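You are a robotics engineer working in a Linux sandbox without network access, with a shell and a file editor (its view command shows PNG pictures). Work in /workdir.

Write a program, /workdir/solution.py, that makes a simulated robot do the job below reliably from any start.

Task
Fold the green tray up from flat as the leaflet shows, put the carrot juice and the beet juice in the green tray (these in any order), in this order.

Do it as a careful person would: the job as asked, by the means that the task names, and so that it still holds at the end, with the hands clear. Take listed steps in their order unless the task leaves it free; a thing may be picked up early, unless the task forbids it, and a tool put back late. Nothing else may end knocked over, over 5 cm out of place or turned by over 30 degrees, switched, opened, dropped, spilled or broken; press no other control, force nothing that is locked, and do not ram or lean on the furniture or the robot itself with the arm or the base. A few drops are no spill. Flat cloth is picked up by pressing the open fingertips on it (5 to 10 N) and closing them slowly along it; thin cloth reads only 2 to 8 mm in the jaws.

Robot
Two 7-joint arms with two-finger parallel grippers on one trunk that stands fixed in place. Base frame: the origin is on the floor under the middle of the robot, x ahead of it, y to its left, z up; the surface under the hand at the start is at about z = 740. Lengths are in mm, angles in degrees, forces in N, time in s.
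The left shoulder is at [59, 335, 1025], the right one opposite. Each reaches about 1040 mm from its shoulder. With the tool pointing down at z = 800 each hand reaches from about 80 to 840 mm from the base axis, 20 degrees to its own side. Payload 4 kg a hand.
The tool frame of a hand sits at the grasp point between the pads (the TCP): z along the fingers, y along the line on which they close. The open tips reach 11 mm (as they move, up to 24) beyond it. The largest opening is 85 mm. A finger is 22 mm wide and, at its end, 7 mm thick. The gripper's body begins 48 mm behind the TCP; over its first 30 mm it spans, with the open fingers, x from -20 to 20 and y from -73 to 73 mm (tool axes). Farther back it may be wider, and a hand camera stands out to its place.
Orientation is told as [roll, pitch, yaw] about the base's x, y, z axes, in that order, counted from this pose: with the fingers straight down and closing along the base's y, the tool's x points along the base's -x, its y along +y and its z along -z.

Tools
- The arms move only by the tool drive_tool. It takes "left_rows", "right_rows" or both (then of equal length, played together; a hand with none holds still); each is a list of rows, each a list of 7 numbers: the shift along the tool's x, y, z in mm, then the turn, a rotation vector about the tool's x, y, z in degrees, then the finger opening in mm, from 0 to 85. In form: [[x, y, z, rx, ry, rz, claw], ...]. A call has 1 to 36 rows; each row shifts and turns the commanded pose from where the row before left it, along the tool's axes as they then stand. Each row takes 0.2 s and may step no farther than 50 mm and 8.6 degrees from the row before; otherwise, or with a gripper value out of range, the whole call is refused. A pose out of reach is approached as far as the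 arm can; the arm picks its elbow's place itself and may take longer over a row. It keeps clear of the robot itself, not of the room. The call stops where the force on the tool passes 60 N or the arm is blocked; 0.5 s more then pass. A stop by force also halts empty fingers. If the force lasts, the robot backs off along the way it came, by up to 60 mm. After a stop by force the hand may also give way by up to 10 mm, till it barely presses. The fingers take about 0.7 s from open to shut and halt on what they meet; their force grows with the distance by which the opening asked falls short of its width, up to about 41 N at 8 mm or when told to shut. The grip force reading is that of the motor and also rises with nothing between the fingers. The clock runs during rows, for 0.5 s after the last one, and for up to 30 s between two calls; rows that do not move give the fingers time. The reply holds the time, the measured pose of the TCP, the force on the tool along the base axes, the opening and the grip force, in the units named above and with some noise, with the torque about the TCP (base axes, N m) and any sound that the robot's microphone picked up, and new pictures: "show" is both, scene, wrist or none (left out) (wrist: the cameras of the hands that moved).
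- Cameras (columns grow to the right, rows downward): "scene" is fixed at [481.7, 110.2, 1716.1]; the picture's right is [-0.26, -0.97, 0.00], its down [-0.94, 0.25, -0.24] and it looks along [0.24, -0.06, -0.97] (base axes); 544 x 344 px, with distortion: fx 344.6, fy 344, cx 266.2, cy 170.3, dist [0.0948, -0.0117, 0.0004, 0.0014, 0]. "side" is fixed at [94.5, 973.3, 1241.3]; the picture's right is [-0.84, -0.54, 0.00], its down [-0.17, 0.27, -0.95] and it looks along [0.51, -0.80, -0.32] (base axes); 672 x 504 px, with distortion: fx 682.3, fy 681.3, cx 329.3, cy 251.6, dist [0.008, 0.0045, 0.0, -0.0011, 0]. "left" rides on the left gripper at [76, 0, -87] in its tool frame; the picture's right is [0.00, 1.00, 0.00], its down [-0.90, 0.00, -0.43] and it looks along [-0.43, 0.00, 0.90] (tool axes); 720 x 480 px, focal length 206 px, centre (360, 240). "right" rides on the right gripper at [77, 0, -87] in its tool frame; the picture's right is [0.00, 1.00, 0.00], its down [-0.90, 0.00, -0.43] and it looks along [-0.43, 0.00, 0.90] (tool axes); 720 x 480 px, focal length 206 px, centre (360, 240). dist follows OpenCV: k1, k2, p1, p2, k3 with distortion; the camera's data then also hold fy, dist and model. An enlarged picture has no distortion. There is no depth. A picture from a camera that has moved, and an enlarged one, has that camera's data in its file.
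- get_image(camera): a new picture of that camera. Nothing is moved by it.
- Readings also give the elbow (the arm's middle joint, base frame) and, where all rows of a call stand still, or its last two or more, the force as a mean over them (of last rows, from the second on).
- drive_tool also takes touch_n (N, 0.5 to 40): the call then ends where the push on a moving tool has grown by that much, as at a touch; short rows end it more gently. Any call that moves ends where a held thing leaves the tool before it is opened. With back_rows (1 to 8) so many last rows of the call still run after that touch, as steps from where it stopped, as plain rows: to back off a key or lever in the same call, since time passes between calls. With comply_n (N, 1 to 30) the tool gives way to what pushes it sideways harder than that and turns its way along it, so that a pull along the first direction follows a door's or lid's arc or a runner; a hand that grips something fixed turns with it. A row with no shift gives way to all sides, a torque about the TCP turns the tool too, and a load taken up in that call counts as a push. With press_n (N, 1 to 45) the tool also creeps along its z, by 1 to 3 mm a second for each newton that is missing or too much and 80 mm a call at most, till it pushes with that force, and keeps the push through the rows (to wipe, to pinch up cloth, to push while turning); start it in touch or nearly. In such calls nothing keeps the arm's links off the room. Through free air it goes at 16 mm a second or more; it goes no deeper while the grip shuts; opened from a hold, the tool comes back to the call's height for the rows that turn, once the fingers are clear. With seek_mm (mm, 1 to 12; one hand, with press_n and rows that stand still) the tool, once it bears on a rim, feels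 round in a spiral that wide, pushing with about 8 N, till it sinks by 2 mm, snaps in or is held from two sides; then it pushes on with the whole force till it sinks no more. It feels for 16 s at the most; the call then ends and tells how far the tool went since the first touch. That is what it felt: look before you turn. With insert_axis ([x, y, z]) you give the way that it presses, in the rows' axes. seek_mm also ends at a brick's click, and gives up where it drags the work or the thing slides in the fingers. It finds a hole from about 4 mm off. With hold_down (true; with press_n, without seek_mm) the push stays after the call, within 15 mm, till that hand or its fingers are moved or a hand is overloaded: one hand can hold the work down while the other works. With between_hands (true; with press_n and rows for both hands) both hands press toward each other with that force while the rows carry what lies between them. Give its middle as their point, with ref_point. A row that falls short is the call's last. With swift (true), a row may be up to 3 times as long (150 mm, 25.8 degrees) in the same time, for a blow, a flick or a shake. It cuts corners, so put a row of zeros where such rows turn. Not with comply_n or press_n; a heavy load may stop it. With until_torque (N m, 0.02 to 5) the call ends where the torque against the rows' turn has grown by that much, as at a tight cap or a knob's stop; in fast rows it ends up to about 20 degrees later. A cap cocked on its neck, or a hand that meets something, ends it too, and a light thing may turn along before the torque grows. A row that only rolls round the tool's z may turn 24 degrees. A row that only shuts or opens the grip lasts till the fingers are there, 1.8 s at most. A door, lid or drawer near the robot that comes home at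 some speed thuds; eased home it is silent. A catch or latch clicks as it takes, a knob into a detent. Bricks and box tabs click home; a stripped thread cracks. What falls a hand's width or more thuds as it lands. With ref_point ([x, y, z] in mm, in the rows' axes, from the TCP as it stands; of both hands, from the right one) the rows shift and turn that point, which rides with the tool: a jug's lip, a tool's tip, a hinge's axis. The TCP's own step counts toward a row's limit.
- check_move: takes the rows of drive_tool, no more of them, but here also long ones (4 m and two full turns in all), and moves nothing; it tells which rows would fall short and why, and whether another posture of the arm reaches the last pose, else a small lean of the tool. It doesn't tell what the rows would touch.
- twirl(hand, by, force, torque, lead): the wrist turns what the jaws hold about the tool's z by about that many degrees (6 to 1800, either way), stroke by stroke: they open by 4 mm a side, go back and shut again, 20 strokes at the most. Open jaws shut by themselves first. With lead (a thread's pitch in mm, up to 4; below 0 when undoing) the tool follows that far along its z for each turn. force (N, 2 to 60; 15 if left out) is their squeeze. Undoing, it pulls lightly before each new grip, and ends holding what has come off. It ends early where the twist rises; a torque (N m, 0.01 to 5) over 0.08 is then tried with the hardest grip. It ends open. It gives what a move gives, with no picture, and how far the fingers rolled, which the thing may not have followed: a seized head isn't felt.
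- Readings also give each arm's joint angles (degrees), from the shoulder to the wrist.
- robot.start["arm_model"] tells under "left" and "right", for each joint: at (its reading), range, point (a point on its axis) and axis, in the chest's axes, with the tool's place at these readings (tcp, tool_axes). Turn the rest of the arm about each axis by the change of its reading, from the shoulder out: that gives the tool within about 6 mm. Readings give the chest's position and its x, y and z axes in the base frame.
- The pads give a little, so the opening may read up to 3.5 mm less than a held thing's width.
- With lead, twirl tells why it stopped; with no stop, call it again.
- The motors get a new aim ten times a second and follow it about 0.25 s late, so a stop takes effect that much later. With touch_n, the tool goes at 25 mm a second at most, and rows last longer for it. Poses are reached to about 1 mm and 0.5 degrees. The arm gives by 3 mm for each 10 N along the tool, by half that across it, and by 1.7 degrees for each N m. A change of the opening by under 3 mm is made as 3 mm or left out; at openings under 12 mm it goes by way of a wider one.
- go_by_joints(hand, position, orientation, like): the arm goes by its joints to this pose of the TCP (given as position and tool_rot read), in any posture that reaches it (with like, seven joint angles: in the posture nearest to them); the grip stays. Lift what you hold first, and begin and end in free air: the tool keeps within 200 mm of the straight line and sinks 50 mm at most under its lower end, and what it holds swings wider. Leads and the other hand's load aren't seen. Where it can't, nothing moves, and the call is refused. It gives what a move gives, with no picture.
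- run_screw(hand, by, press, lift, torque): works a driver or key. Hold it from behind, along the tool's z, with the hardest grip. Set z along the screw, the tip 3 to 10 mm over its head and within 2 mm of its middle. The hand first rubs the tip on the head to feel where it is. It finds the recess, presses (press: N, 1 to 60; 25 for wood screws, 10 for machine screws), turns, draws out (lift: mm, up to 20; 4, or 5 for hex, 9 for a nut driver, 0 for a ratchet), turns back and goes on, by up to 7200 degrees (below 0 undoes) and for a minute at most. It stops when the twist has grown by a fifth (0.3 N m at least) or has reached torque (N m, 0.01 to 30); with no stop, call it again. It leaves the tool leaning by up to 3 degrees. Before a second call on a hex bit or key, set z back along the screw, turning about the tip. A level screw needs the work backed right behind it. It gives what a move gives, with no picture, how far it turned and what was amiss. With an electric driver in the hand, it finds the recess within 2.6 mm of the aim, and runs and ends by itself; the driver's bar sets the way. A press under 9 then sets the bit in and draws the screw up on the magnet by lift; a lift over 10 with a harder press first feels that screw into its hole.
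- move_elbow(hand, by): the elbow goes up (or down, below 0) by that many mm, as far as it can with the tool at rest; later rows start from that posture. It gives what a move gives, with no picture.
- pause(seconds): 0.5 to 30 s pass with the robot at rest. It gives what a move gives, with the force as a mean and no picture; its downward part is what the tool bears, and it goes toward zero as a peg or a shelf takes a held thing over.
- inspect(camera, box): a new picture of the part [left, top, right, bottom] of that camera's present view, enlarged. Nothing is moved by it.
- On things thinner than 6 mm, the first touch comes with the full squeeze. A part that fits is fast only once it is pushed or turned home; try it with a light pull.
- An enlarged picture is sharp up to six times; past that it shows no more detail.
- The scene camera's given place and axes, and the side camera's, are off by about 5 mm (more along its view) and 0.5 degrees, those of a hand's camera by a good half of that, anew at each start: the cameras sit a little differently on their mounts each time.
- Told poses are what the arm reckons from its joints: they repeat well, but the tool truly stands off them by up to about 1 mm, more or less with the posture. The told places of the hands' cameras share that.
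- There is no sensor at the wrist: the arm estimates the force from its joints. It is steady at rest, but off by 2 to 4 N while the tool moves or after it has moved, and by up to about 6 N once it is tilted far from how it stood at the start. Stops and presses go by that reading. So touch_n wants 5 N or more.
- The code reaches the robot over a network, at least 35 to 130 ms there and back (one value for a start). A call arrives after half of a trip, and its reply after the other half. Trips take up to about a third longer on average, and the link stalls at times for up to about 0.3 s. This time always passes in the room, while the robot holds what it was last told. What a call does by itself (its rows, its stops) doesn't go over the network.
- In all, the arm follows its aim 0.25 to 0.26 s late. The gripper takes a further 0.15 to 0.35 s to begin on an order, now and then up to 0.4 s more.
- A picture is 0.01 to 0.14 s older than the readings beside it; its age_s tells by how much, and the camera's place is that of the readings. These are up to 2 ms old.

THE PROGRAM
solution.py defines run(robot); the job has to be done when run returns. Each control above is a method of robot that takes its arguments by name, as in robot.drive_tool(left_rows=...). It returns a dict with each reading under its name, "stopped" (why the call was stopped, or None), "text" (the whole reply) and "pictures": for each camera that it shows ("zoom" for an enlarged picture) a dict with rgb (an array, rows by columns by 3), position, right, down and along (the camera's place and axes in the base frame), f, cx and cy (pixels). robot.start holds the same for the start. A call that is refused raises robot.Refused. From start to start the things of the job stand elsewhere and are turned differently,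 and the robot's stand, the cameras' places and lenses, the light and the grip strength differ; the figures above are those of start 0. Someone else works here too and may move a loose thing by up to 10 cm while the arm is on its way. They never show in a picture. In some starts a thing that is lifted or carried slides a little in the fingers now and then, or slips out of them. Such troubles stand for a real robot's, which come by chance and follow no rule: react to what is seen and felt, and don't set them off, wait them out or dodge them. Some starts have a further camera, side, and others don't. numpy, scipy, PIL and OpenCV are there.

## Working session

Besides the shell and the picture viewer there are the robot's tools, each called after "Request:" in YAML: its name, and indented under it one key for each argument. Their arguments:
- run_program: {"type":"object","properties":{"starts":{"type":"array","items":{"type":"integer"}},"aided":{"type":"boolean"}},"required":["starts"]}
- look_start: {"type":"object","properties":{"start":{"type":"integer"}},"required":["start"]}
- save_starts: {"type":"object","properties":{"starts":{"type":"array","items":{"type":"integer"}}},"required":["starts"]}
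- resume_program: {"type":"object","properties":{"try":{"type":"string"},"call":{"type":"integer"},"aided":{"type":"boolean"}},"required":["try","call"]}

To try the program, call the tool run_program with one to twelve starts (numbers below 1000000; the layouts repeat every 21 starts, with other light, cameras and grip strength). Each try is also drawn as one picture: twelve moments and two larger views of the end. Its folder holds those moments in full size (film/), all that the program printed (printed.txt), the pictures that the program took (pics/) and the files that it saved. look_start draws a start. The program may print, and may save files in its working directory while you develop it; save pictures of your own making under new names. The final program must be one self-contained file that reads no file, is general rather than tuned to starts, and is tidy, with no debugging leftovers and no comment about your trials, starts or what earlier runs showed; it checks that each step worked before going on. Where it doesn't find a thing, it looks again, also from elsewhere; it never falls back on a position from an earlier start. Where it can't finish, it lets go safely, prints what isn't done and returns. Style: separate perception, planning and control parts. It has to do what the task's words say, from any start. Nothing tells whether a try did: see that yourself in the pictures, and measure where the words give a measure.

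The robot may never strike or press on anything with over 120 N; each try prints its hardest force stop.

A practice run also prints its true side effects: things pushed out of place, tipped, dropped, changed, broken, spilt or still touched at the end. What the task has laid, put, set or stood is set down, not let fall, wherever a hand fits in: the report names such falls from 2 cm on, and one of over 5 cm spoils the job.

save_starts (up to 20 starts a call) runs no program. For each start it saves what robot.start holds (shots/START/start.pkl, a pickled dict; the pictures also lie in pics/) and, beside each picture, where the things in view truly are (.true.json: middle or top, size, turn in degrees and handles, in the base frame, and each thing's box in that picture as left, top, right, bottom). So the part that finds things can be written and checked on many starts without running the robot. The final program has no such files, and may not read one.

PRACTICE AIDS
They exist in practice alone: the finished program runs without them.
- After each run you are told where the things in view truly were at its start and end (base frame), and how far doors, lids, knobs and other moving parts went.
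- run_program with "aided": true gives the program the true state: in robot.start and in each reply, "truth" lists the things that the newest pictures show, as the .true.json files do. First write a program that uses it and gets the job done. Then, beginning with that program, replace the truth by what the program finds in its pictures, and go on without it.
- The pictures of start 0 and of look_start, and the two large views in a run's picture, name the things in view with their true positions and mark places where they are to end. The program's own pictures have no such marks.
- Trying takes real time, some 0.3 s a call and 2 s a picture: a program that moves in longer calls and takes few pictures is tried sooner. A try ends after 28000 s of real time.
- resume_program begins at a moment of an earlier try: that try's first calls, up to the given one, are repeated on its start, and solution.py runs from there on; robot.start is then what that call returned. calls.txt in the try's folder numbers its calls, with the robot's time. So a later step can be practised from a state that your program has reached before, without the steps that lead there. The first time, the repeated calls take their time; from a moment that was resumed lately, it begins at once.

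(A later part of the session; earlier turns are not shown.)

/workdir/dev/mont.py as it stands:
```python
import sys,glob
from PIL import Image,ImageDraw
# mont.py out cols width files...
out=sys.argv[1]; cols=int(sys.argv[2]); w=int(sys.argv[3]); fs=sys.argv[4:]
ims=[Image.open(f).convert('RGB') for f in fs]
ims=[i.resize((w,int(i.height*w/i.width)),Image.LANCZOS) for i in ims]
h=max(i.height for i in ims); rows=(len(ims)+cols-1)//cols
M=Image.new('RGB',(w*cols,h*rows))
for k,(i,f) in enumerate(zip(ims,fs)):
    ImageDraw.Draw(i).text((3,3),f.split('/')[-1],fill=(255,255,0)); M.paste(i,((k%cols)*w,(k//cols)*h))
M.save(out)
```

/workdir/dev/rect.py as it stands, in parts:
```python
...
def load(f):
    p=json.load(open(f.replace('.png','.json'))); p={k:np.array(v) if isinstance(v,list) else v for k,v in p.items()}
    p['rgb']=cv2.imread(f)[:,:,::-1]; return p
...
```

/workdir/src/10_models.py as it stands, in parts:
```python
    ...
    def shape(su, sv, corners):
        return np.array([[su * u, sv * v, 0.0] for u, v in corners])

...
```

```bash
cd /workdir; cat dev/lib0.py dev/f1.py dev/f2.py dev/f3.py dev/s2.py dev/s1.py
```

```text
import numpy as np, json
from scipy.spatial.transform import Rotation as Rot, Slerp
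np.set_printoptions(precision=1, suppress=True, linewidth=160)
R0=np.diag([-1.,1.,-1.])
Z=np.array([0,0,1.])
def unit(v):
    v=np.asarray(v,float); return v/np.linalg.norm(v)
def rot(axis,deg): return Rot.from_rotvec(unit(axis)*np.radians(deg)).as_matrix()
def rpy2R(r): return Rot.from_euler('xyz',r,degrees=True).as_matrix()@R0
def R2rpy(R): return Rot.from_matrix(R@R0.T).as_euler('xyz',degrees=True)
def frame(z,y):
    z=unit(z); y=np.asarray(y,float); y=unit(y-z*(y@z)); return np.c_[np.cross(y,z),y,z]
class Bot:
    def __init__(s,robot):
        s.r=robot; s.last=robot.start; s.truth={}
        s.op={h:float(np.clip(robot.start[h+'_opening'],0,85)) for h in('left','right')}
        s.op={h:(0. if v<3 else v) for h,v in s.op.items()}
        s.cmd={}; s.take(robot.start); s.sync()
        s.n=0
    def take(s,r):
        if 'left_position' in r: s.last=r
        for t in r.get('truth',[]) or []: s.truth[t['name']]=t
        return r
    def sync(s,hs=('left','right')):
        for h in hs: s.cmd[h]=s.pose(h)
    def pose(s,h): return np.array(s.last[h+'_position'],float),rpy2R(s.last[h+'_tool_rot'])
    def force(s,h): return np.array(s.last[h+'_force'],float)
    def rows(s,paths,step=45.,turn=8.):
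        hs=list(paths); n=len(paths[hs[0]]); cur={h:s.cmd[h] for h in hs}; op={h:s.op[h] for h in hs}
        out={h:[] for h in hs}
        for i in range(n):
            k=1
            for h in hs:
                p,R=paths[h][i][:2]
                k=max(k,int(np.ceil(np.linalg.norm(p-cur[h][0])/step-1e-6)),int(np.ceil(np.degrees(Rot.from_matrix(cur[h][1].T@R).magnitude())/turn-1e-6)))
            for h in hs:
                w=paths[h][i]; p,R=w[:2]
                if len(w)>2 and w[2] is not None: op[h]=w[2]
                p0,Ra=cur[h]; rv=Rot.from_matrix(Ra.T@R).as_rotvec()/k; Rk=Ra
                for j in range(k):
                    out[h].append([*map(float,Rk.T@((p-p0)/k)),*map(float,np.degrees(rv)),float(op[h])])
                    Rk=Rk@Rot.from_rotvec(rv).as_matrix()
                cur[h]=(np.array(p,float),R)
        return out,cur,op
    def go(s,paths,step=45.,turn=8.,**kw):
        out,cur,op=s.rows(paths,step,turn); hs=list(paths); N=len(out[hs[0]])
        for a in range(0,N,36):
            k=dict(kw)
            if a+36<N: k.pop('show',None)
            r=s.take(s.r.drive_tool(**{h+'_rows':out[h][a:a+36] for h in hs},**k)); s.n+=1
            short=[l for l in r['text'].split('\n') if 'out of reach' in l or 'short' in l]
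            if short: print('  SHORT',short)
            if r['stopped'] or short: break
        s.op.update(op)
        if r['stopped'] or short or 'press_n' in kw or 'comply_n' in kw: s.sync(('left','right') if r['stopped'] else hs)
        else: s.cmd.update(cur)
        if r["stopped"] and "touch_n" not in kw: print("  STOPPED",r["stopped"][:150])
        return r
    def move(s,h,p,R=None,op=None,**kw):
        return s.go({h:[(np.array(p,float),s.cmd[h][1] if R is None else R,op)]},**kw)
    def show(s,tag='',hs=('left','right')):
        for h in hs:
            p,R=s.pose(h); e=p-s.cmd[h][0]; a=np.degrees(Rot.from_matrix(R@s.cmd[h][1].T).magnitude())
            print(f'{tag:10s} t={s.last["clock"]:.1f} {h[0]} p={p} err={e} {a:.1f}deg F={s.force(h)} op={s.last[h+"_opening"]} g={s.last[h+"_grasp_force"]}')
    def angles(s,tag='',cams=('scene',)):
        s.truth={}
        for c in cams: s.take(s.r.get_image(camera=c)); s.n+=1
        short=lambda n:''.join(w[0] for w in n.split()[2:]).upper()
        t=s.truth.get('green tray',{})
        print(f'{tag:10s}',' '.join(f'{short(n)}={t["now"]:.0f}' for n,t in sorted(s.truth.items()) if 'now' in t),'| tray',t.get('centre'),t.get('yaw'),t.get('tilt'))
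    def tray(s):
        T=s.truth; c=np.array(T['green tray']['centre'])
        a=np.radians(T['green tray']['yaw'])
        try:
            d=np.array(T['green tray right inner wall']['centre'])-np.array(T['green tray left inner wall']['centre']); a=np.arctan2(d[1],d[0])
        except KeyError: pass
        u=np.array([np.cos(a),np.sin(a),0])
        if u[1]>0: u=-u
        c[2]=740
        return c,u,np.cross(Z,u)   # u: towards the right end, v: away from robot
    def zoom(s,cam,p,half):
        pic=s.r.start['pictures'].get(cam) if cam in('scene','side') else None
        if pic is None: pic=s.fixed[cam] if cam in('scene','side') else s.r.get_image(camera=cam)['pictures'][cam]
        d=np.array(p)-pic['position']; z=d@pic['along']; x=pic['cx']+pic['f']*(d@pic['right'])/z; y=pic['cy']+pic['f']*(d@pic['down'])/z
        H,W=pic['rgb'].shape[:2]; w=half*pic['f']/z; hh=w*H/W
        x=np.clip(x,w,W-w); y=np.clip(y,hh,H-hh)
        s.n+=1
        return s.take(s.r.inspect(camera=cam,box=[int(x-w),int(y-hh),int(x+w),int(y+hh)]))
def reach(op):
    s0=np.sin(np.radians(-6)); s=s0+op/2/57.15
    return 24-57.15*(np.sqrt(1-s0*s0)-np.sqrt(1-s*s))
def cam_frame(cam,lean=None,deg=0):
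    "fingers down, camera side (tool x) along cam; the hand leans by deg towards lean"
    R=frame(-Z,np.cross(-Z,cam))
    return R if not deg else rot(np.cross(Z,lean),deg)@R
class Exp:
    def __init__(s,robot):
        s.b=Bot(robot); s.robot=robot; s.look()
    def look(s):
        b=s.b; b.take(s.robot.get_image(camera='scene')); b.take(s.robot.inspect(camera='side',box=[200,220,500,445])); s.upd()
    def upd(s):
        T=s.b.truth; s.c=np.array(T['green tray']['centre']); s.c[2]=740
        ax=[np.array(t['axis']) for n,t in T.items() if n.endswith('outer wall')]
        a=np.radians(T['green tray']['yaw']); u=np.array([np.cos(a),np.sin(a),0])
        s.u=u if u[1]<0 else -u; s.v=np.cross(Z,s.u)
    def P(s,a,b,z): return s.c+a*s.u+b*s.v+z*Z
    def A(s,n): return s.b.truth['green tray '+n]['now']
    def log(s,tag,h='right'):
        b=s.b; short=lambda n:''.join(w[0] for w in n.split()[2:]).upper(); t=b.truth['green tray']; F=b.force(h)
        print(f'{tag:8s}',' '.join(f'{short(n)}={t["now"]:.0f}' for n,t in sorted(b.truth.items()) if 'now' in t and abs(t['now'])>.5 and s.changed(n,t)),'|',*([*t['centre'][:2],t['yaw'],t['tilt']] if s.moved(t) else []),f'F{F@s.u:.0f},{F@s.v:.0f},{F[2]:.0f} H{b.force("left" if h=="right" else "right")[2]:.0f}')
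    seen={}
    def changed(s,n,t):
        c=abs(s.seen.get(n,0)-t['now'])>.7
        if c: s.seen[n]=t['now']
        return c
    def moved(s,t):
        k=(*t['centre'],t['yaw'],t['tilt']); c=s.seen.get('pose')!=k; s.seen['pose']=k; return c
    def snap(s): s.b.take(s.robot.inspect(camera='side',box=[200,220,500,445]))
    def up(s,h,z=860):
        p=s.b.cmd[h][0].copy(); p[2]=max(p[2],z); s.b.move(h,p)
    def slide(s,h,d):
        b=s.b; R=cam_frame(-s.v); o=Z*reach(85)
        b.move(h,s.P(0,0,80)+o,R,op=85); b.move(h,s.P(0,0,8)+o)
        b.go({h:[(s.P(0,0,-2)+o,R),(s.P(0,0,-2)+o,R),(s.P(0,0,-2)+o+d,R),(s.P(0,0,-2)+o+d,R),(s.P(0,0,60)+o+d,R)]},step=6); s.upd()
    def hold(s,h,p,R,op=0,depth=12):
        b=s.b; o=-R[:,2]*reach(op)
        b.move(h,p+o+80*Z,R,op=op); b.move(h,p+o+12*Z); b.move(h,p+o+(5-depth)*Z,step=4)
    def wall(s,h,name,sg,cam,at=15):
        b=s.b; R=cam_frame(cam); o=Z*reach(20)
        # W: tool pose with the leading bottom edge of the pads r outside the hinge, at height z
        W=lambda r,z:(s.P(at,sg*(55.7+r+11),z)+o,R)
        b.go({h:[(*W(56,90),20),W(56,8)]})
        for k in range(10):
            s.upd(); first=s.A(name)<.7; push=3 if first else 4
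            b.go({h:[W(55,-1.5),W(55,-1.5),W(51.5-push,-1.5)]},step=3)
            b.go({h:[W(51.5-push,4.5)]},step=2)
            if not first:
                arc=lambda a:W((51.5-push)*np.cos(np.radians(a)),51*np.sin(np.radians(a))-max(0,a-35)/4)
                b.go({h:[arc(a) for a in range(8,30,3)]},step=3); s.log('arc',h)
                if s.A(name)>18: break
            b.go({h:[W(55,6)]},step=4)
        b.go({h:[arc(a) for a in range(35,91,5)]},step=6); s.log('90',h)
        over=lambda a:W(38*np.cos(np.radians(a))+np.sin(np.radians(a))*0,38*np.sin(np.radians(a))+1-np.cos(np.radians(a)))
        b.go({h:[over(a) for a in range(100,161,10)]},step=8); s.log('160',h)
        b.go({h:[over(170),over(180),over(183)]},step=4); s.log('183',h); s.snap()
        b.go({h:[over(a) for a in range(170,99,-10)]+[W(10,38),W(20,70)]},step=12); s.log('free',h); s.snap()
SH={'left':np.array([60,333,1025.]),'right':np.array([60,-333,1025.])}
def wrist_roll(h,p,R,sw=15):
    W=p-R[:,2]*309.5; d=W-SH[h]; L=min(np.linalg.norm(d),734); n=unit(d)
    a=(421**2-314**2+L*L)/(2*L); r=np.sqrt(421**2-a*a); up=unit(Z-n*n[2])
    E=SH[h]+a*n+r*(rot(n,-sw if h=='left' else sw)@up); f=unit(W-E)
    return np.degrees(np.arctan2(f@R[:,1],f@R[:,0]))
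def split(R):
    z=R[:,2]; ax=np.cross(-Z,z); s=np.linalg.norm(ax); rv=ax/s*np.arctan2(s,-z[2]) if s>1e-9 else ax*0
    x=Rot.from_rotvec(-rv).as_matrix()@R[:,0]; return rv,np.arctan2(x[1],x[0])
def join(rv,a): return Rot.from_rotvec(rv).as_matrix()@cam_frame(np.array([np.cos(a),np.sin(a),0]))
def swing(h,p0,R0_,p1,R1):
    (r0,a0),(r1,a1)=split(R0_),split(R1); d=(a1-a0+np.pi)%(2*np.pi)-np.pi; best=None
    for dd in (d,d-2*np.pi*np.sign(d)):
        n=max(2,int(abs(np.degrees(dd))/7.5)+1)
        path=[(p0+(p1-p0)*t,join(r0+(r1-r0)*t,a0+dd*t)) for t in np.linspace(0,1,n+1)]
        j=np.unwrap(np.radians([wrist_roll(h,*w) for w in path])); m=np.abs(j).max()
        if best is None or m<best[0]-1e-3: best=(m,path[1:])
    return best[1]
class Exp2(Exp):
    def fly(s,h,p,R,op,z=900):
        b=s.b; p0,R0_=b.cmd[h]; a=p0.copy(); a[2]=max(a[2],z); c=np.array(p,float); c[2]=max(c[2],z)
        sw=swing(h,a,R0_,c,R); b.go({h:[(a,R0_)]+[(*w,op) for w in sw]+[(p,R)]})
    def park(s,h):
        b=s.b; p0,R=b.cmd[h]; a=p0.copy(); a[2]=max(a[2],900); sg=1 if h=='left' else -1
        b.go({h:[(a,R),(np.array([520,sg*260,930.]),R)]})
    def hold2(s,h,p,R,op=0,depth=15):
        b=s.b; o=-R[:,2]*reach(op)
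        s.fly(h,p+o+70*Z,R,op); b.move(h,p+o+12*Z); b.move(h,p+o+(5-depth)*Z,step=4); s.upd()
    def slideto(s,h,c,yaw):
        b=s.b; R=cam_frame(-s.v); o=Z*reach(85); d=np.array([*c,740.])-s.c
        da=yaw-np.degrees(np.arctan2(s.u[1],s.u[0])); R1=rot(Z,da)@R
        s.fly(h,s.P(0,0,60)+o,R,85); b.move(h,s.P(0,0,8)+o); q=s.P(0,0,-3)+o
        b.go({h:[(q,R),(q,R),(q,R),(q+d,R1),(q+d,R1),(q+d,R1),(q+d+20*Z,R1),(q+d+60*Z,R1)]},step=8,turn=3); s.upd()
    def lift(s,h,name,out,hinge,L,at,cam,first_to=4.5,pushes=(3,4),to=29):
        b=s.b; R=cam_frame(cam); o=Z*reach(20)
        W=lambda r,z:(s.c+at+out*(hinge+r+11)+z*Z+o,R)
        s.fly(h,W(L+5,75)[0],R,20); b.go({h:[W(L+5,8)]})
        for k in range(8):
            s.upd(); first=k==0; push=pushes[0] if first else pushes[1]
            b.go({h:[W(L+3.5,-1.5),W(L+3.5,-1.5),W(L-push,-1.5)]},step=3)
            b.go({h:[W(L-push,first_to)]},step=2)
            arc=lambda a:W((L-push)*np.cos(np.radians(a)),(L-.5)*np.sin(np.radians(a))-max(0,a-35)/4)
            if not first:
                da=170/L
                b.go({h:[arc(a) for a in np.arange(400/L,to+.1,da)]},step=3.2); s.log('arc',h)
                if s.A(name)>to*.4: return W,arc
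            b.go({h:[W(L+3.5,6)]},step=4)
        raise RuntimeError('no lift')
    def wall2(s,h,name,sg,cam,at,top=160):
        b=s.b; W,arc=s.lift(h,name,sg*s.v,55.7,51.5,at*s.u,cam)
        b.go({h:[arc(a) for a in range(35,91,5)]},step=6); s.log('90',h)
        over=lambda a:W(38*np.cos(np.radians(a)),38*np.sin(np.radians(a))+1-np.cos(np.radians(a)))
        b.go({h:[over(a) for a in list(range(100,top,10))+[top]]},step=8); s.log('over',h)
        b.go({h:[over(a) for a in range(top-10,99,-10)]+[W(10,38),W(20,45),W(25,75)]},step=12); s.log('free',h)
    def ear(s,h,su,sv,R,top=140,z=18,rad=33):
        b=s.b; o=Z*reach(0); s.upd()
        H=s.P(su*88.3,sv*(55.7+7),0); e0=su*s.u; e1=-sv*s.v
        def W(a,zz=z,gap=0):
            d=e0*np.cos(np.radians(a))+e1*np.sin(np.radians(a)); n=-e0*np.sin(np.radians(a))+e1*np.cos(np.radians(a))
            sup=11*abs(n@R[:,0])+7*abs(n@R[:,1])
            return (H+d*rad-n*(sup+1+gap)+zz*Z+o,R)
        s.fly(h,W(0,65,16)[0],R,0,z=840); b.go({h:[W(0,z,16)]})
        for lo,hi in ((0,45),(45,90),(90,top)):
            b.go({h:[W(a) for a in np.linspace(lo,hi,5)]},step=10); s.log(f'ear{hi}',h)
        b.go({h:[W(a) for a in np.linspace(top,55,6)]+[W(50,65)]},step=15); s.log('earfree',h)
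class Exp3(Exp2):
    def fly(s,h,p,R,op,z=900,keys=()):
        b=s.b; p0,R0_=b.cmd[h]; a=p0.copy(); a[2]=max(a[2],z); c=np.array(p,float); c[2]=max(c[2],z)
        sc,sw,q,sp=best_posture(h,[(c,R),(p,R),*keys])
        if sp<10:
            d=unit((SHOULDER*(MIRROR if h=='right' else 1)-c)*[1,1,0]); c=c+d*(15-sp); sc,sw,q,sp=best_posture(h,[(c,R),(p,R),*keys])
        cur=np.array(b.last[h+'_joint angles'])
        if np.abs(cur-q)[[2,4,6]].max()>45:
            b.go({h:[(a,R0_,op)]}); t=b.last['clock']
            r=b.take(s.robot.go_by_joints(hand=h,position=[*map(float,c)],orientation=[*map(float,R2rpy(R))],like=[*map(float,q)])); b.sync((h,))
            b.go({h:[(p,R,op)]})
        else: b.go({h:[(a,R0_),(c,R,op),(p,R)]})
    def snd(s):
        for l in s.b.last['text'].split('\n'):
            if any(w in l for w in('click','sound','thud','crack','heard')): print('   SOUND',l[:200])
    def end(s,h,su,cam1,cam2,lift=True):
        b=s.b; nm='right' if su>0 else 'left'; out=su*s.u
        if lift:
            W,arc=s.lift(h,nm+' outer wall',out,90.5,106.5,0*out,cam1,pushes=(2.5,3),to=20)
            arc=lambda a:W(103*np.cos(np.radians(a)),104*np.sin(np.radians(a)))
            b.go({h:[arc(a) for a in range(22,36,2)]},step=4)
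            b.go({h:[arc(a) for a in range(36,51,2)]},step=4)
            b.go({h:[W(50,86),W(30,86)]},step=7)
            b.go({h:[W(10,82),W(-3,82)]},step=7); s.log('r-3',h); s.snap()
            b.go({h:[W(50,70),W(90,65),W(100,110)]},step=20); s.log('free',h)
        s.upd(); out=su*s.u; R=cam_frame(cam2)
        G=lambda u_in,z,op:(s.c+out*(u_in+op/2)+(z+reach(op))*Z,R,op)   # inner face of inner finger at u_in
        s.fly(h,G(185,110,36)[0],R,36); b.go({h:[G(185,68,36)]})
        b.go({h:[G(160,75,36),G(130,82,36),G(97,84,36)]},step=17); s.log('up',h)
        for lo,hi in((15,45),(60,90)):
            b.go({h:[G(95-34*np.sin(np.radians(a)),55+34*np.cos(np.radians(a)),36) for a in range(lo,hi+1,15)]},step=10); s.log(f'top{hi}',h)
        s.snap()
        for u_in,z in((59,46),(57,38),(57,32),(63,25),(69,21),(75,18),(80,17),(83,17),(86,17),(89,17)):
            op=min(36,93-u_in); b.go({h:[G(u_in,z,op)]*3}); s.log(f'{z} {b.last[h+"_opening"]} {b.last[h+"_grasp_force"]}',h); s.snd()
            if b.force(h)[2]>22: break
        s.snap()
        b.go({h:[G(u_in-10,z,op+14)]*4+[G(u_in-10,80,op+14)]}); s.log('free',h); s.snd()
    def wall3(s,h,name,sg,cam,at,deep=-5):
        b=s.b; W,arc=s.lift(h,name,sg*s.v,55.7,51.5,at*s.u,cam)
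        over=lambda a:W(41*np.cos(np.radians(a)),41*np.sin(np.radians(a))+1-np.cos(np.radians(a)))
        b.go({h:[arc(a) for a in range(35,91,5)]+[over(a) for a in range(100,171,10)]},step=8); s.log('170',h)
        for z in (2,deep):
            b.go({h:[W(-42,z)]},step=4); s.log(f'z{z}',h)
        b.go({h:[over(a) for a in range(170,99,-10)]+[W(10,38),W(20,45),W(25,75)]},step=12); s.log('free',h)
    def ear3(s,h,su,sv,R,top=150,z=12,rad=33,a0=-55):
        b=s.b; o=Z*reach(0); s.upd()
        H=s.P(su*88.3,sv*(55.7+1),0); e0=su*s.u; e1=-sv*s.v
        def W(a,zz=z,gap=0):
            d=e0*np.cos(np.radians(a))+e1*np.sin(np.radians(a)); n=-e0*np.sin(np.radians(a))+e1*np.cos(np.radians(a))
            sup=11*abs(n@R[:,0])+7*abs(n@R[:,1])
            return (H+d*rad-n*(sup+1+gap)+zz*Z+o,R)
        s.fly(h,W(a0,65,8)[0],R,0,z=840); b.go({h:[W(a0,z,8)]})
        for lo,hi in ((a0,0),(0,60),(60,110),(110,top)):
            b.go({h:[W(a) for a in np.linspace(lo,hi,5)]},step=10); s.log(f'ear{hi}',h)
        b.go({h:[W(a) for a in np.linspace(top,60,6)]+[W(55,65)]},step=15); s.log('earfree',h)
def run(robot):
    e=Exp3(robot); b=e.b
    e.slideto('left',(545,30),-90); e.log('slid')
    RL=cam_frame(-e.v,-e.u,35)
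    e.hold2('left',e.P(-28,22,0),RL); e.log('hold')
    e.wall3('right','front wall',-1,-e.v,20,-5)
    e.park('right'); e.upd()
    e.hold2('left',e.P(-28,-20,0),RL); e.log('hold')
    e.wall3('right','back wall',1,-e.v,20,-10)
    e.park('right'); e.look()
    e.hold2('left',e.P(-35,0,0),cam_frame(e.u,-e.u,25),op=30,depth=12); e.log('hold'); e.snap()
    R=cam_frame(-e.v)
    e.ear3('right',1,-1,R); e.ear3('right',1,1,R); e.up('right'); e.look(); e.log('ears')
    e.end('right',1,-e.u,-e.v); e.park('right'); e.look(); e.log('end')
def run(robot):
    e=Exp(robot); b=e.b
    e.slide('left',-45*e.v); e.log('slid')
    RL=cam_frame(-e.v,-e.u,35)
    e.hold('left',e.P(-25,30,0),RL,depth=15); e.log('hold')
    e.wall('right','front wall',-1,-e.v,at=20)
    e.up('right'); e.up('left',790); e.upd()
    e.hold('left',e.P(-25,-25,0),RL,depth=15); e.log('hold')
    e.wall('right','back wall',1,-e.v,at=20)
    e.up('right'); e.up('left'); e.look(); e.log('end')
```

View /workdir/m_lay0.png

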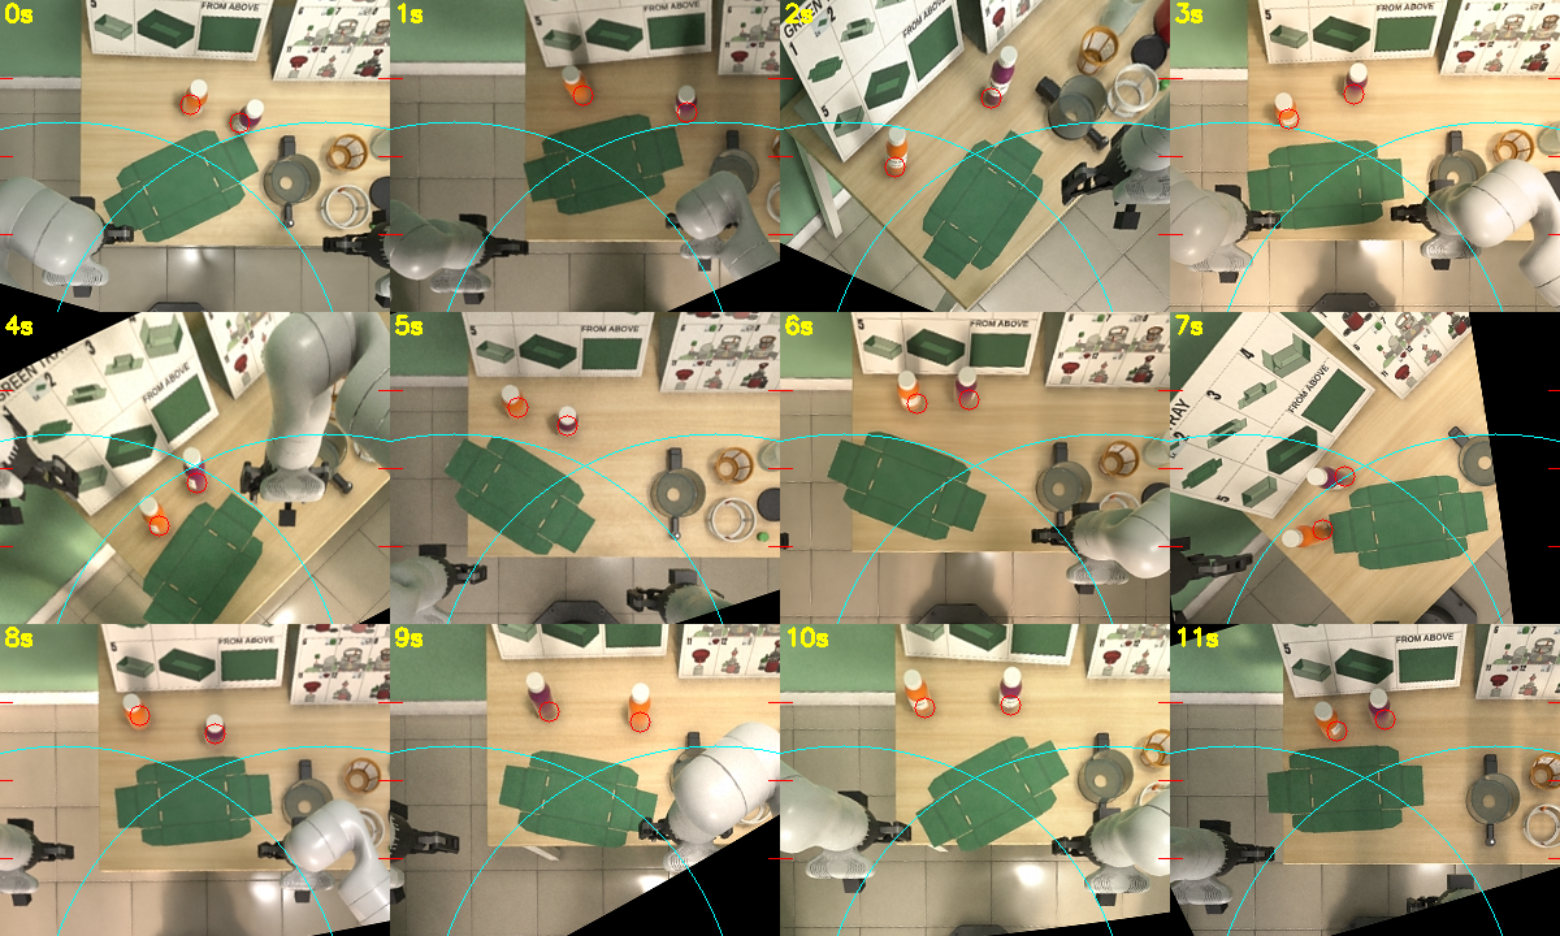

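```bash
cd /workdir; ls runs | tail -5; ls runs/022_start8 runs/022_start8/film; tail -30 runs/022_start8/calls.txt | cut -c1-200; cat shots/0/pics/000_scene.true.json | head -c 2500; python3 -c "
import pickle;s=pickle.load(open('shots/0/start.pkl','rb'));print(s.keys());print(s['text'][:1500])"
```

```text
018_start8
019_start8
020_start8
021_start8
022_start8
runs/022_start8:
calls.txt
film
film.png
pics
printed.txt
solution.py

runs/022_start8/film:
00_0s.png
01_16s.png
02_28s.png
03_49s.png
04_67s.png
05_73s.png
06_93s.png
07_104s.png
08_120s.png
09_143s.png
10_159s.png
11_174s.png
72 132.6 s drive_tool
73 134.6 s drive_tool
74 136.8 s drive_tool
75 138.7 s drive_tool
76 140.3 s drive_tool
77 140.4 s inspect
78 142.9 s drive_tool
79 144.2 s drive_tool
80 149.2 s go_by_joints
81 150.1 s drive_tool
82 151.0 s drive_tool
83 152.8 s drive_tool
84 154.2 s drive_tool
85 155.5 s drive_tool
86 155.6 s inspect
87 156.8 s drive_tool
88 158.1 s drive_tool
89 159.3 s drive_tool
90 160.5 s drive_tool
91 161.8 s drive_tool
92 163.0 s drive_tool
93 164.2 s drive_tool
94 165.9 s drive_tool
95 167.7 s drive_tool
96 169.4 s drive_tool
97 169.5 s inspect
98 172.1 s drive_tool
99 174.1 s drive_tool
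100 174.3 s get_image
101 174.4 s inspect
{"time_s": 0.0, "things": [{"name": "green tray", "centre": [631.0, 41.0, 741.0], "size": [181.0, 112.0, 2.0], "yaw": -64.0, "tilt": 0, "foot_top_z": [740.0, 742.0], "box": [242, 167, 316, 237]}, {"name": "carrot juice", "centre": [831.0, 12.0, 806.0], "size": [52.0, 52.0, 132.0], "yaw": -10.0, "tilt": 0, "foot_top_z": [740.0, 872.0], "box": [261, 111, 280, 143]}, {"name": "green tray inside", "top": [635.0, 43.0, 742.0], "size": [142.0, 86.0], "yaw": -64.0}, {"name": "beet juice", "centre": [784.0, -115.0, 807.0], "size": [52.0, 52.0, 132.0], "yaw": -164.0, "tilt": 3, "foot_top_z": [740.0, 874.0], "box": [307, 115, 329, 147]}, {"name": "wiper cage", "centre": [575.0, -363.0, 765.0], "size": [107.0, 107.0, 50.0], "yaw": -90.0, "tilt": 0, "foot_top_z": [740.0, 790.0], "box": [405, 161, 450, 201]}, {"name": "green tray left inner wall", "centre": [556.0, 197.0, 741.0], "handles": [[548.0, 213.0, 741.0]], "moves": "turns", "axis": [0.9, 0.43, 0.0], "pivot": [567.0, 174.0, 741.0], "now": -0.0, "shut_open": [90.0, 0.0], "box": [213, 220, 250, 253]}, {"name": "green tray left wall top", "centre": [568.0, 172.0, 741.0], "moves": "turns", "axis": [0.9, 0.43, 0.0], "pivot": [569.0, 170.0, 741.0], "now": -0.0, "shut_open": [90.0, 0.0], "box": [226, 220, 252, 251]}, {"name": "juicing bowl", "centre": [640.0, -229.0, 776.0], "size": [232.0, 121.0, 72.0], "yaw": 0.0, "tilt": 0, "foot_top_z": [740.0, 812.0], "box": [347, 134, 398, 214]}, {"name": "green tray left outer wall", "centre": [580.0, 147.0, 741.0], "moves": "turns", "axis": [0.9, 0.43, 0.0], "pivot": [592.0, 123.0, 741.0], "now": 0.0, "shut_open": [90.0, 0.0], "box": [227, 207, 267, 250]}, {"name": "green tray left front ear", "centre": [510.0, 108.0, 741.0], "handles": [[505.0, 127.0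, 741.0]], "moves": "turns", "axis": [0.9, 0.43, 0.0], "pivot": [518.0, 85.0, 741.0], "now": -0.0, "shut_open": [90.0, 0.0], "box": [255, 238, 280, 260]}, {"name": "green tray left back ear", "centre": [654.0, 178.0, 741.0], "handles": [[642.0, 194.0, 741.0]], "moves": "turns", "axis": [0.9, 0.43, 0.0], "pivot": [667.0, 157.0, 741.0], "now": 0.0, "shut_open": [90.0, 0.0], "box": [220, 193, 242, 216]}, {"name": "green tray right front ear", "centre": [608.0, -95.0, 741.0], "handles": [[620.0, -111.0, 741.0]], "moves": "turns", "axis": [-0.9, -0.43, 0.0], "pivot": [595.0, -74.0, 741.0], "now": -0.0, "shut_open": [90.0, 0.0], "box": [316, 186, 336, 209]}, {"name": "cone strainer", "centre": [706.0, -362.0, 768.0], "size": [89.0, 89.0dict_keys(['stopped', 'text', 'clock', 'left_position', 'left_tool_rot', 'left_force', 'left_ft_torque', 'left_opening', 'left_grasp_force', 'left_joint angles', 'left_elbow', 'right_position', 'right_tool_rot', 'right_force', 'right_ft_torque', 'right_opening', 'right_grasp_force', 'right_joint angles', 'right_elbow', 'chest position', 'chest axes', 'pictures', 'arm_model'])
clock: 0.0
left_position: [497.8, 218.2, 1040.4]
left_tool_rot: [0.0, -0.1, 0.0]
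left_force: [0.0, 0.0, 0.0]
left_ft_torque: [0.0, 0.0, 0.0]
left_opening: 85.2
left_grasp_force: 0.1
left_joint angles: [-12.3, 25.3, -41.0, 81.6, 16.6, 79.1, 151.0]
left_elbow: [229.8, 374.1, 1407.1]
right_position: [482.3, -251.1, 1028.5]
right_tool_rot: [0.0, -0.1, 0.0]
right_force: [0.0, 0.0, 0.0]
right_ft_torque: [0.0, 0.0, 0.0]
right_opening: 85.2
right_grasp_force: 0.1
right_joint angles: [-33.2, 37.1, -77.0, 87.1, 36.2, 84.5, 135.4]
right_elbow: [263.0, -475.0, 1364.0]
chest position: [0.0, 0.0, 1024.8]
chest axes: [[1.0, 0.0, 0.0], [0.0, 1.0, 0.0], [0.0, 0.0, 1.0]]
```

View /workdir/m_lay1.png

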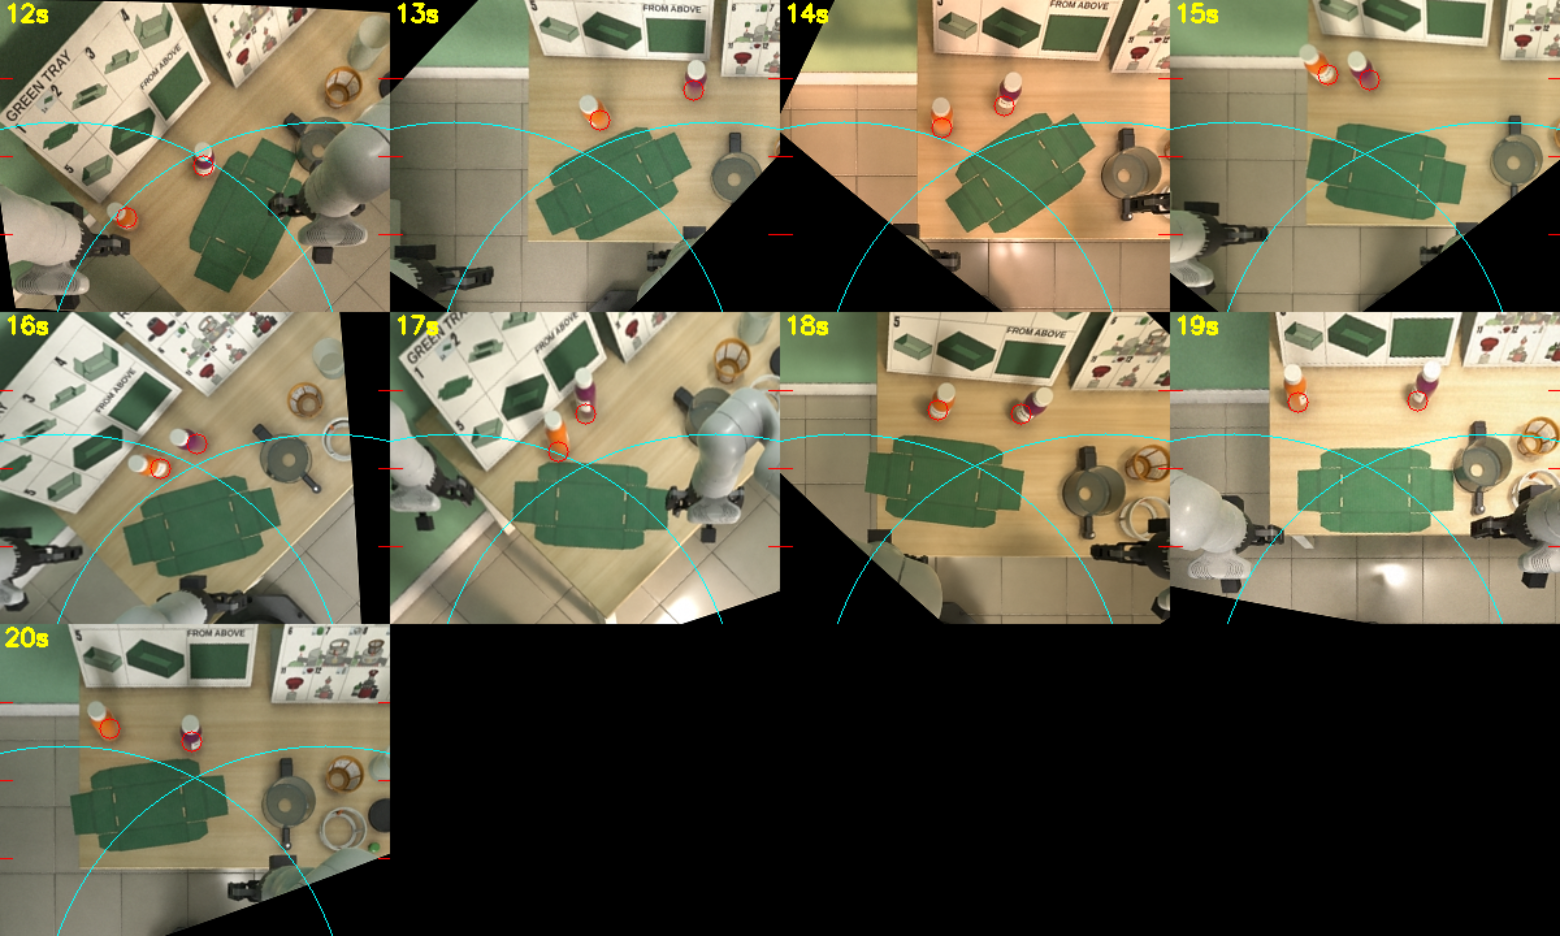

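View /workdir/runs/022_start8/film.png

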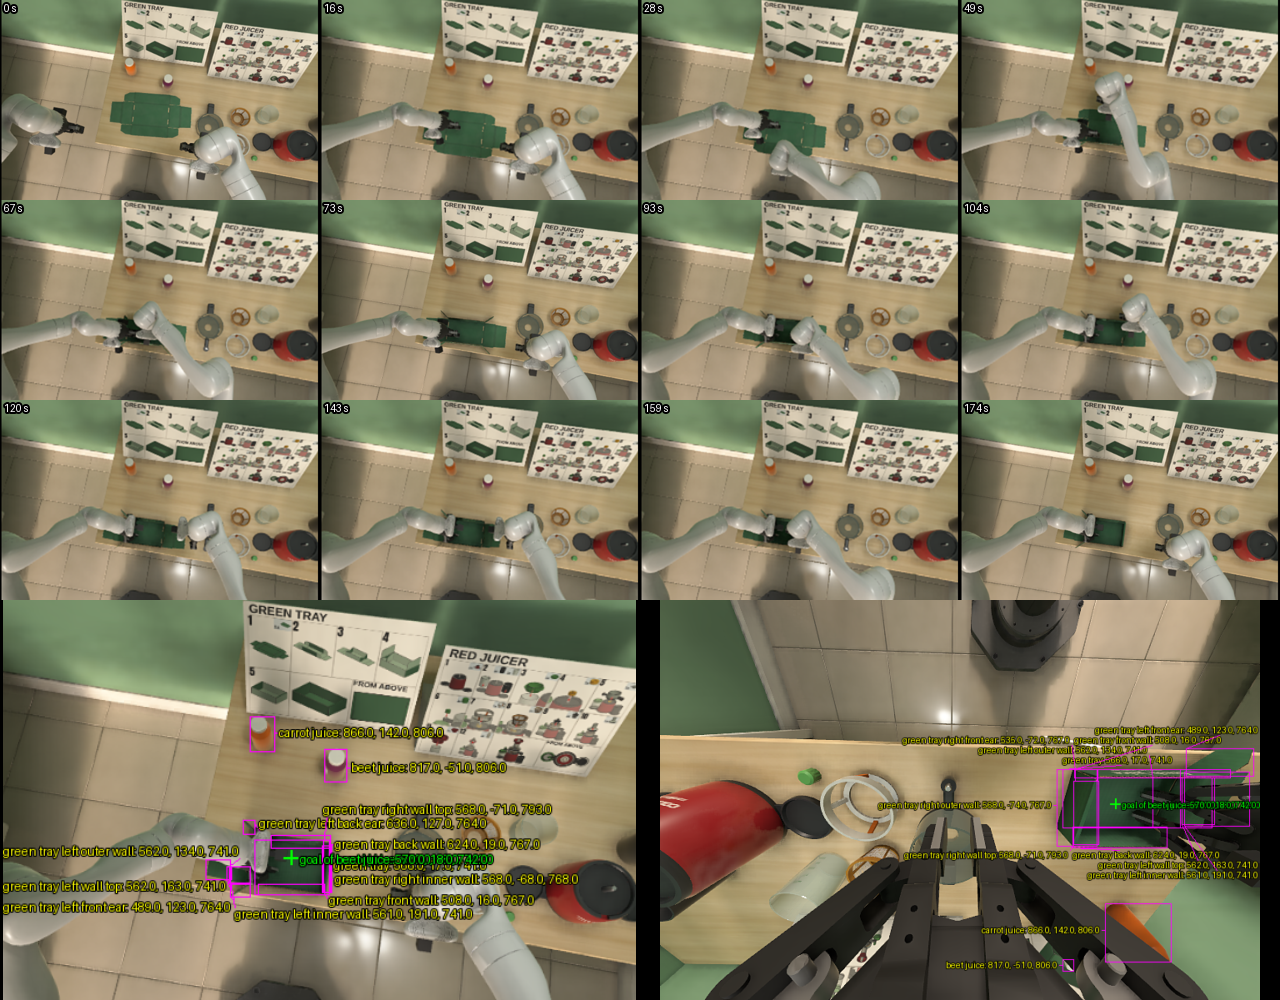

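```bash
cd /workdir; python3 - <<'E'
import pickle,numpy as np
np.set_printoptions(precision=0,suppress=True)
for n in range(21):
    s=pickle.load(open(f'shots/{n}/start.pkl','rb')); p=s['pictures']['scene']
    print(n,p['position'],round(p['f']),p['rgb'].shape[:2],'L',s['left_position'],np.round(s['left_elbow']),'R',s['right_position'],'side' in s['pictures'])
E
python3 dev/mont.py m.png 3 520 shots/17/pics/000_scene.png shots/4/pics/000_scene.png shots/12/pics/000_scene.png shots/17/pics/000_left.png shots/4/pics/000_left.png shots/12/pics/000_left.png
```

```text
0 [ 482.  110. 1716.] 345 (344, 544) L [497.8, 218.2, 1040.4] [ 230.  374. 1407.] R [482.3, -251.1, 1028.5] True
1 [ 417. -245. 2019.] 457 (344, 544) L [448.2, 101.3, 1073.9] [ 208.  301. 1418.] R [503.6, -290.6, 987.1] True
2 [ 104.  226. 1784.] 457 (344, 544) L [301.2, 578.6, 1071.8] [  83.  361. 1444.] R [438.8, -136.7, 1062.0] True
3 [ 503.  107. 1714.] 336 (344, 544) L [520.6, 252.8, 1028.0] [ 290.  466. 1350.] R [535.9, -93.2, 977.6] True
4 [ 200. -109. 1658.] 379 (344, 544) L [495.2, 223.9, 1044.1] [ 231.  387. 1405.] R [511.3, -185.5, 1001.9] True
5 [ 562.   52. 1720.] 347 (344, 544) L [477.6, 259.4, 1007.2] [ 222.  421. 1403.] R [441.4, -128.4, 1043.4] True
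6 [ 514.   81. 1708.] 325 (344, 544) L [508.9, 396.7, 1044.0] [ 251.  219. 1383.] R [518.2, -164.9, 981.8] True
7 [ 632. -364. 1640.] 430 (344, 544) L [516.7, 168.7, 980.3] [ 290.  370. 1375.] R [412.8, -203.4, 1078.9] True
8 [ 423.  -63. 2038.] 457 (344, 544) L [500.6, 283.9, 1059.9] [ 215.  408. 1408.] R [502.1, -206.3, 1039.9] True
9 [ 408. -100. 1674.] 379 (344, 544) L [485.8, 244.0, 1035.2] [ 210.  378. 1415.] R [505.7, -199.4, 1030.1] True
10 [ 446.  -37. 1673.] 342 (344, 544) L [517.8, 164.1, 1028.2] [ 272.  354. 1387.] R [496.0, -222.7, 1011.2] True
11 [ 507.  -92. 1696.] 414 (344, 544) L [505.4, 199.1, 993.1] [ 259.  373. 1393.] R [422.2, -181.6, 1067.3] True
12 [ 364.  -63. 1711.] 449 (344, 544) L [432.3, 156.2, 1074.4] [ 174.  329. 1430.] R [500.2, -213.0, 1047.6] True
13 [ 526. -265. 1679.] 434 (344, 544) L [442.6, 123.7, 1056.4] [ 218.  339. 1415.] R [471.3, -270.7, 1056.3] True
14 [ 477.   53. 1678.] 404 (344, 544) L [444.5, 117.6, 1078.3] [ 194.  304. 1423.] R [537.3, -323.5, 1008.5] True
15 [ 529. -232. 1689.] 395 (344, 544) L [513.8, 177.9, 984.2] [ 275.  362. 1385.] R [484.4, -246.9, 1040.4] True
16 [ 620. -463. 1944.] 457 (344, 544) L [512.1, 181.5, 1009.7] [ 265.  362. 1391.] R [433.3, -154.1, 1050.9] True
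17 [ 116. -100. 1979.] 457 (344, 544) L [510.2, 278.0, 977.2] [ 242.  399. 1398.] R [483.0, -249.6, 994.9] True
18 [ 537.  226. 1648.] 375 (344, 544) L [490.5, 233.2, 1049.6] [ 202.  342. 1421.] R [507.7, -194.1, 1012.5] True
19 [ 410.   65. 1665.] 356 (344, 544) L [487.9, 239.1, 993.7] [ 224.  372. 1410.] R [494.4, -224.1, 1019.3] True
20 [ 466.  -14. 1695.] 382 (344, 544) L [498.7, 380.3, 1077.2] [ 215.  245. 1407.] R [440.7, -131.0, 1059.1] True
```

View /workdir/m.png

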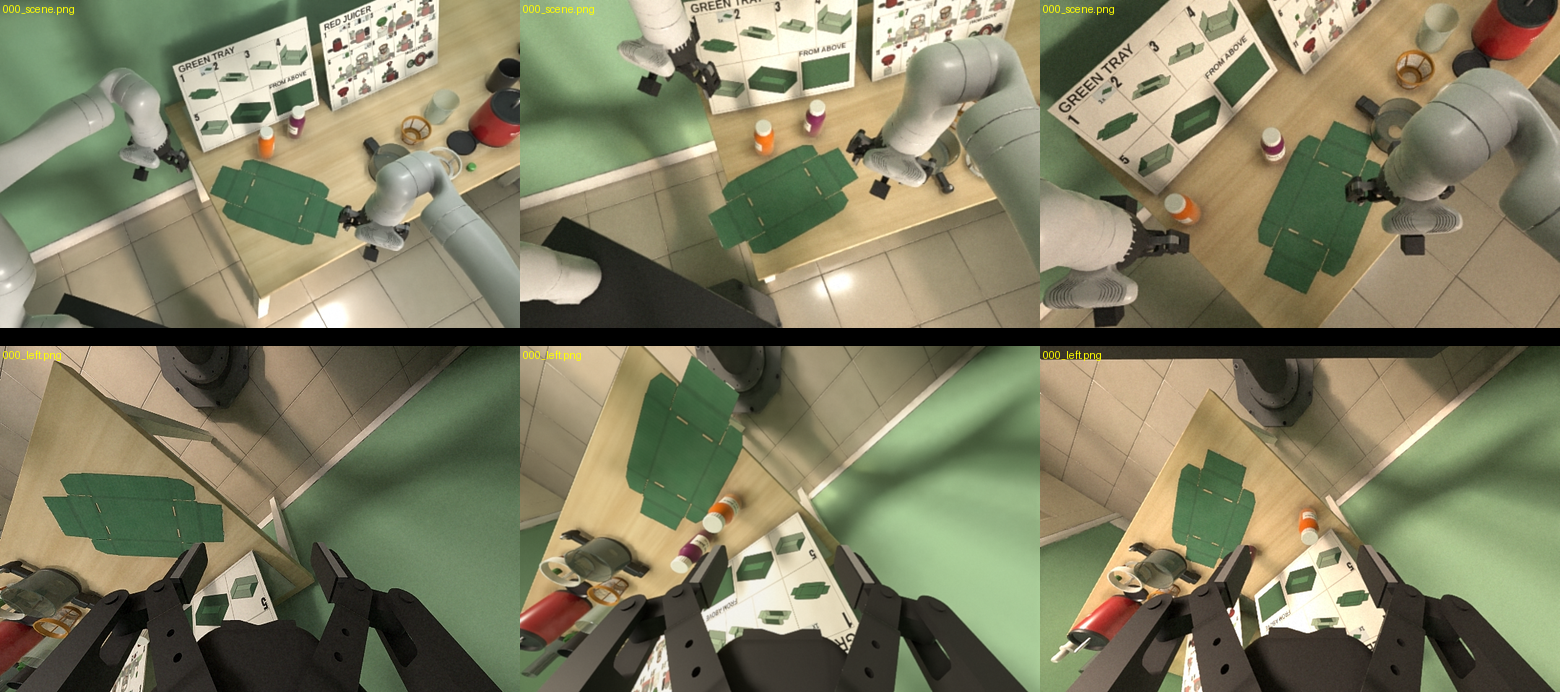

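```bash
cd /workdir; ls runs/022_start8/pics | tail -8; f=$(ls runs/022_start8/pics/*zoom*.json | grep -v true | tail -1); cat $f; echo; cat shots/8/pics/000_side.json; echo; grep -h "SHORT\|STOPPED" runs/*/printed.txt | cut -c1-220 | sort | uniq -c | sort -rn | head -20; file runs/022_start8/pics/*zoom*.png | tail -1
```

```text
108_zoom.json
108_zoom.png
121_zoom.json
121_zoom.png
124_scene.json
124_scene.png
125_zoom.json
125_zoom.png
{"position": [290.8, 735.5, 1032.2], "right": [-0.8832, -0.469, 0.0], "down": [-0.0868, 0.1635, -0.9827], "along": [0.4609, -0.8679, -0.1851], "f": 1529.0, "cx": 289.3, "cy": 71.3, "age_s": 0.068}
{"position": [290.8, 735.5, 1032.2], "right": [-0.8832, -0.469, 0.0], "down": [-0.0868, 0.1635, -0.9827], "along": [0.4609, -0.8679, -0.1851], "f": 682.3, "cx": 329.3, "cy": 251.6, "fy": 681.3, "dist": [0.008, 0.0045, 0.0, -0.0011, 0], "model": "radial", "age_s": 0.092}
      6   SHORT ['right hand out of reach, approached as far as the arm can: row 2 (row 2: joint 4 at its end (1 is at the shoulder); short by 5.0 mm and 1.0 degrees)']
      6   SHORT ['right hand out of reach, approached as far as the arm can: row 2 (row 2: joint 4 at its end (1 is at the shoulder); short by 4.0 mm and 1.0 degrees)']
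      6   SHORT ['right hand out of reach, approached as far as the arm can: row 1 (row 1: joint 4 at its end (1 is at the shoulder); short by 3.0 mm and 1.0 degrees)']
      2   STOPPED stopped in row 3 (right hand): the held thing left the tool; the commanded pose is now the measured one
      2   SHORT ['right hand out of reach, approached as far as the arm can: row 3 (row 3: joint 4 at its end (1 is at the shoulder); short by 4.0 mm and 1.0 degrees)']
      2   SHORT ['right hand out of reach, approached as far as the arm can: row 2 (row 2: joint 4 at its end (1 is at the shoulder); short by 6.0 mm and 1.0 degrees)']
      1   STOPPED stopped in row 9 (right hand): the force on the tool changed by as much as was asked; the commanded pose now lies on the row's line, as far along as the tool got
      1   STOPPED stopped in row 7 (right hand): the held thing left the tool; the commanded pose is now the measured one
      1   STOPPED stopped in row 6 (right hand): the held thing left the tool; the commanded pose is now the measured one
      1   STOPPED stopped in row 6 (left hand): the force on the tool passed its limit at 60 N (the readings are from after the stop); the commanded pose is now the mea
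      1   STOPPED stopped in row 10 (left hand): the force on the tool changed by as much as was asked; the commanded pose now lies on the row's line, as far along as the tool got
      1   STOPPED stopped in row 1 (right hand): the held thing left the tool; the commanded pose is now the measured one
      1   SHORT ['right hand out of reach, approached as far as the arm can: row 9 (row 9: joint 4 at its end (1 is at the shoulder); short by 23.0 mm and 0.0 degrees)']
      1   SHORT ['right hand out of reach, approached as far as the arm can: row 8 (row 8: joint 4 at its end (1 is at the shoulder); short by 4.0 mm and 0.0 degrees)']
      1   SHORT ['right hand out of reach, approached as far as the arm can: row 7 (row 7: joint 4 at its end (1 is at the shoulder); short by 9.0 mm and 0.0 degrees)']
      1   SHORT ['right hand out of reach, approached as far as the arm can: row 5 (row 5: joint 4 at its end (1 is at the shoulder); short by 44.0 mm and 0.0 degrees)']
      1   SHORT ['right hand out of reach, approached as far as the arm can: row 5 (row 5: joint 4 at its end (1 is at the shoulder); short by 4.0 mm and 1.0 degrees)']
      1   SHORT ['right hand out of reach, approached as far as the arm can: row 4 (row 4: joint 4 at its end (1 is at the shoulder); short by 4.0 mm and 1.0 degrees)']
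      1   SHORT ['right hand out of reach, approached as far as the arm can: row 4 (row 4: joint 4 at its end (1 is at the shoulder); short by 4.0 mm and 0.0 degrees)']
      1   SHORT ['right hand out of reach, approached as far as the arm can: row 3 (row 3: joint 4 at its end (1 is at the shoulder); short by 5.0 mm and 0.0 degrees)']bash: file: command not found
```

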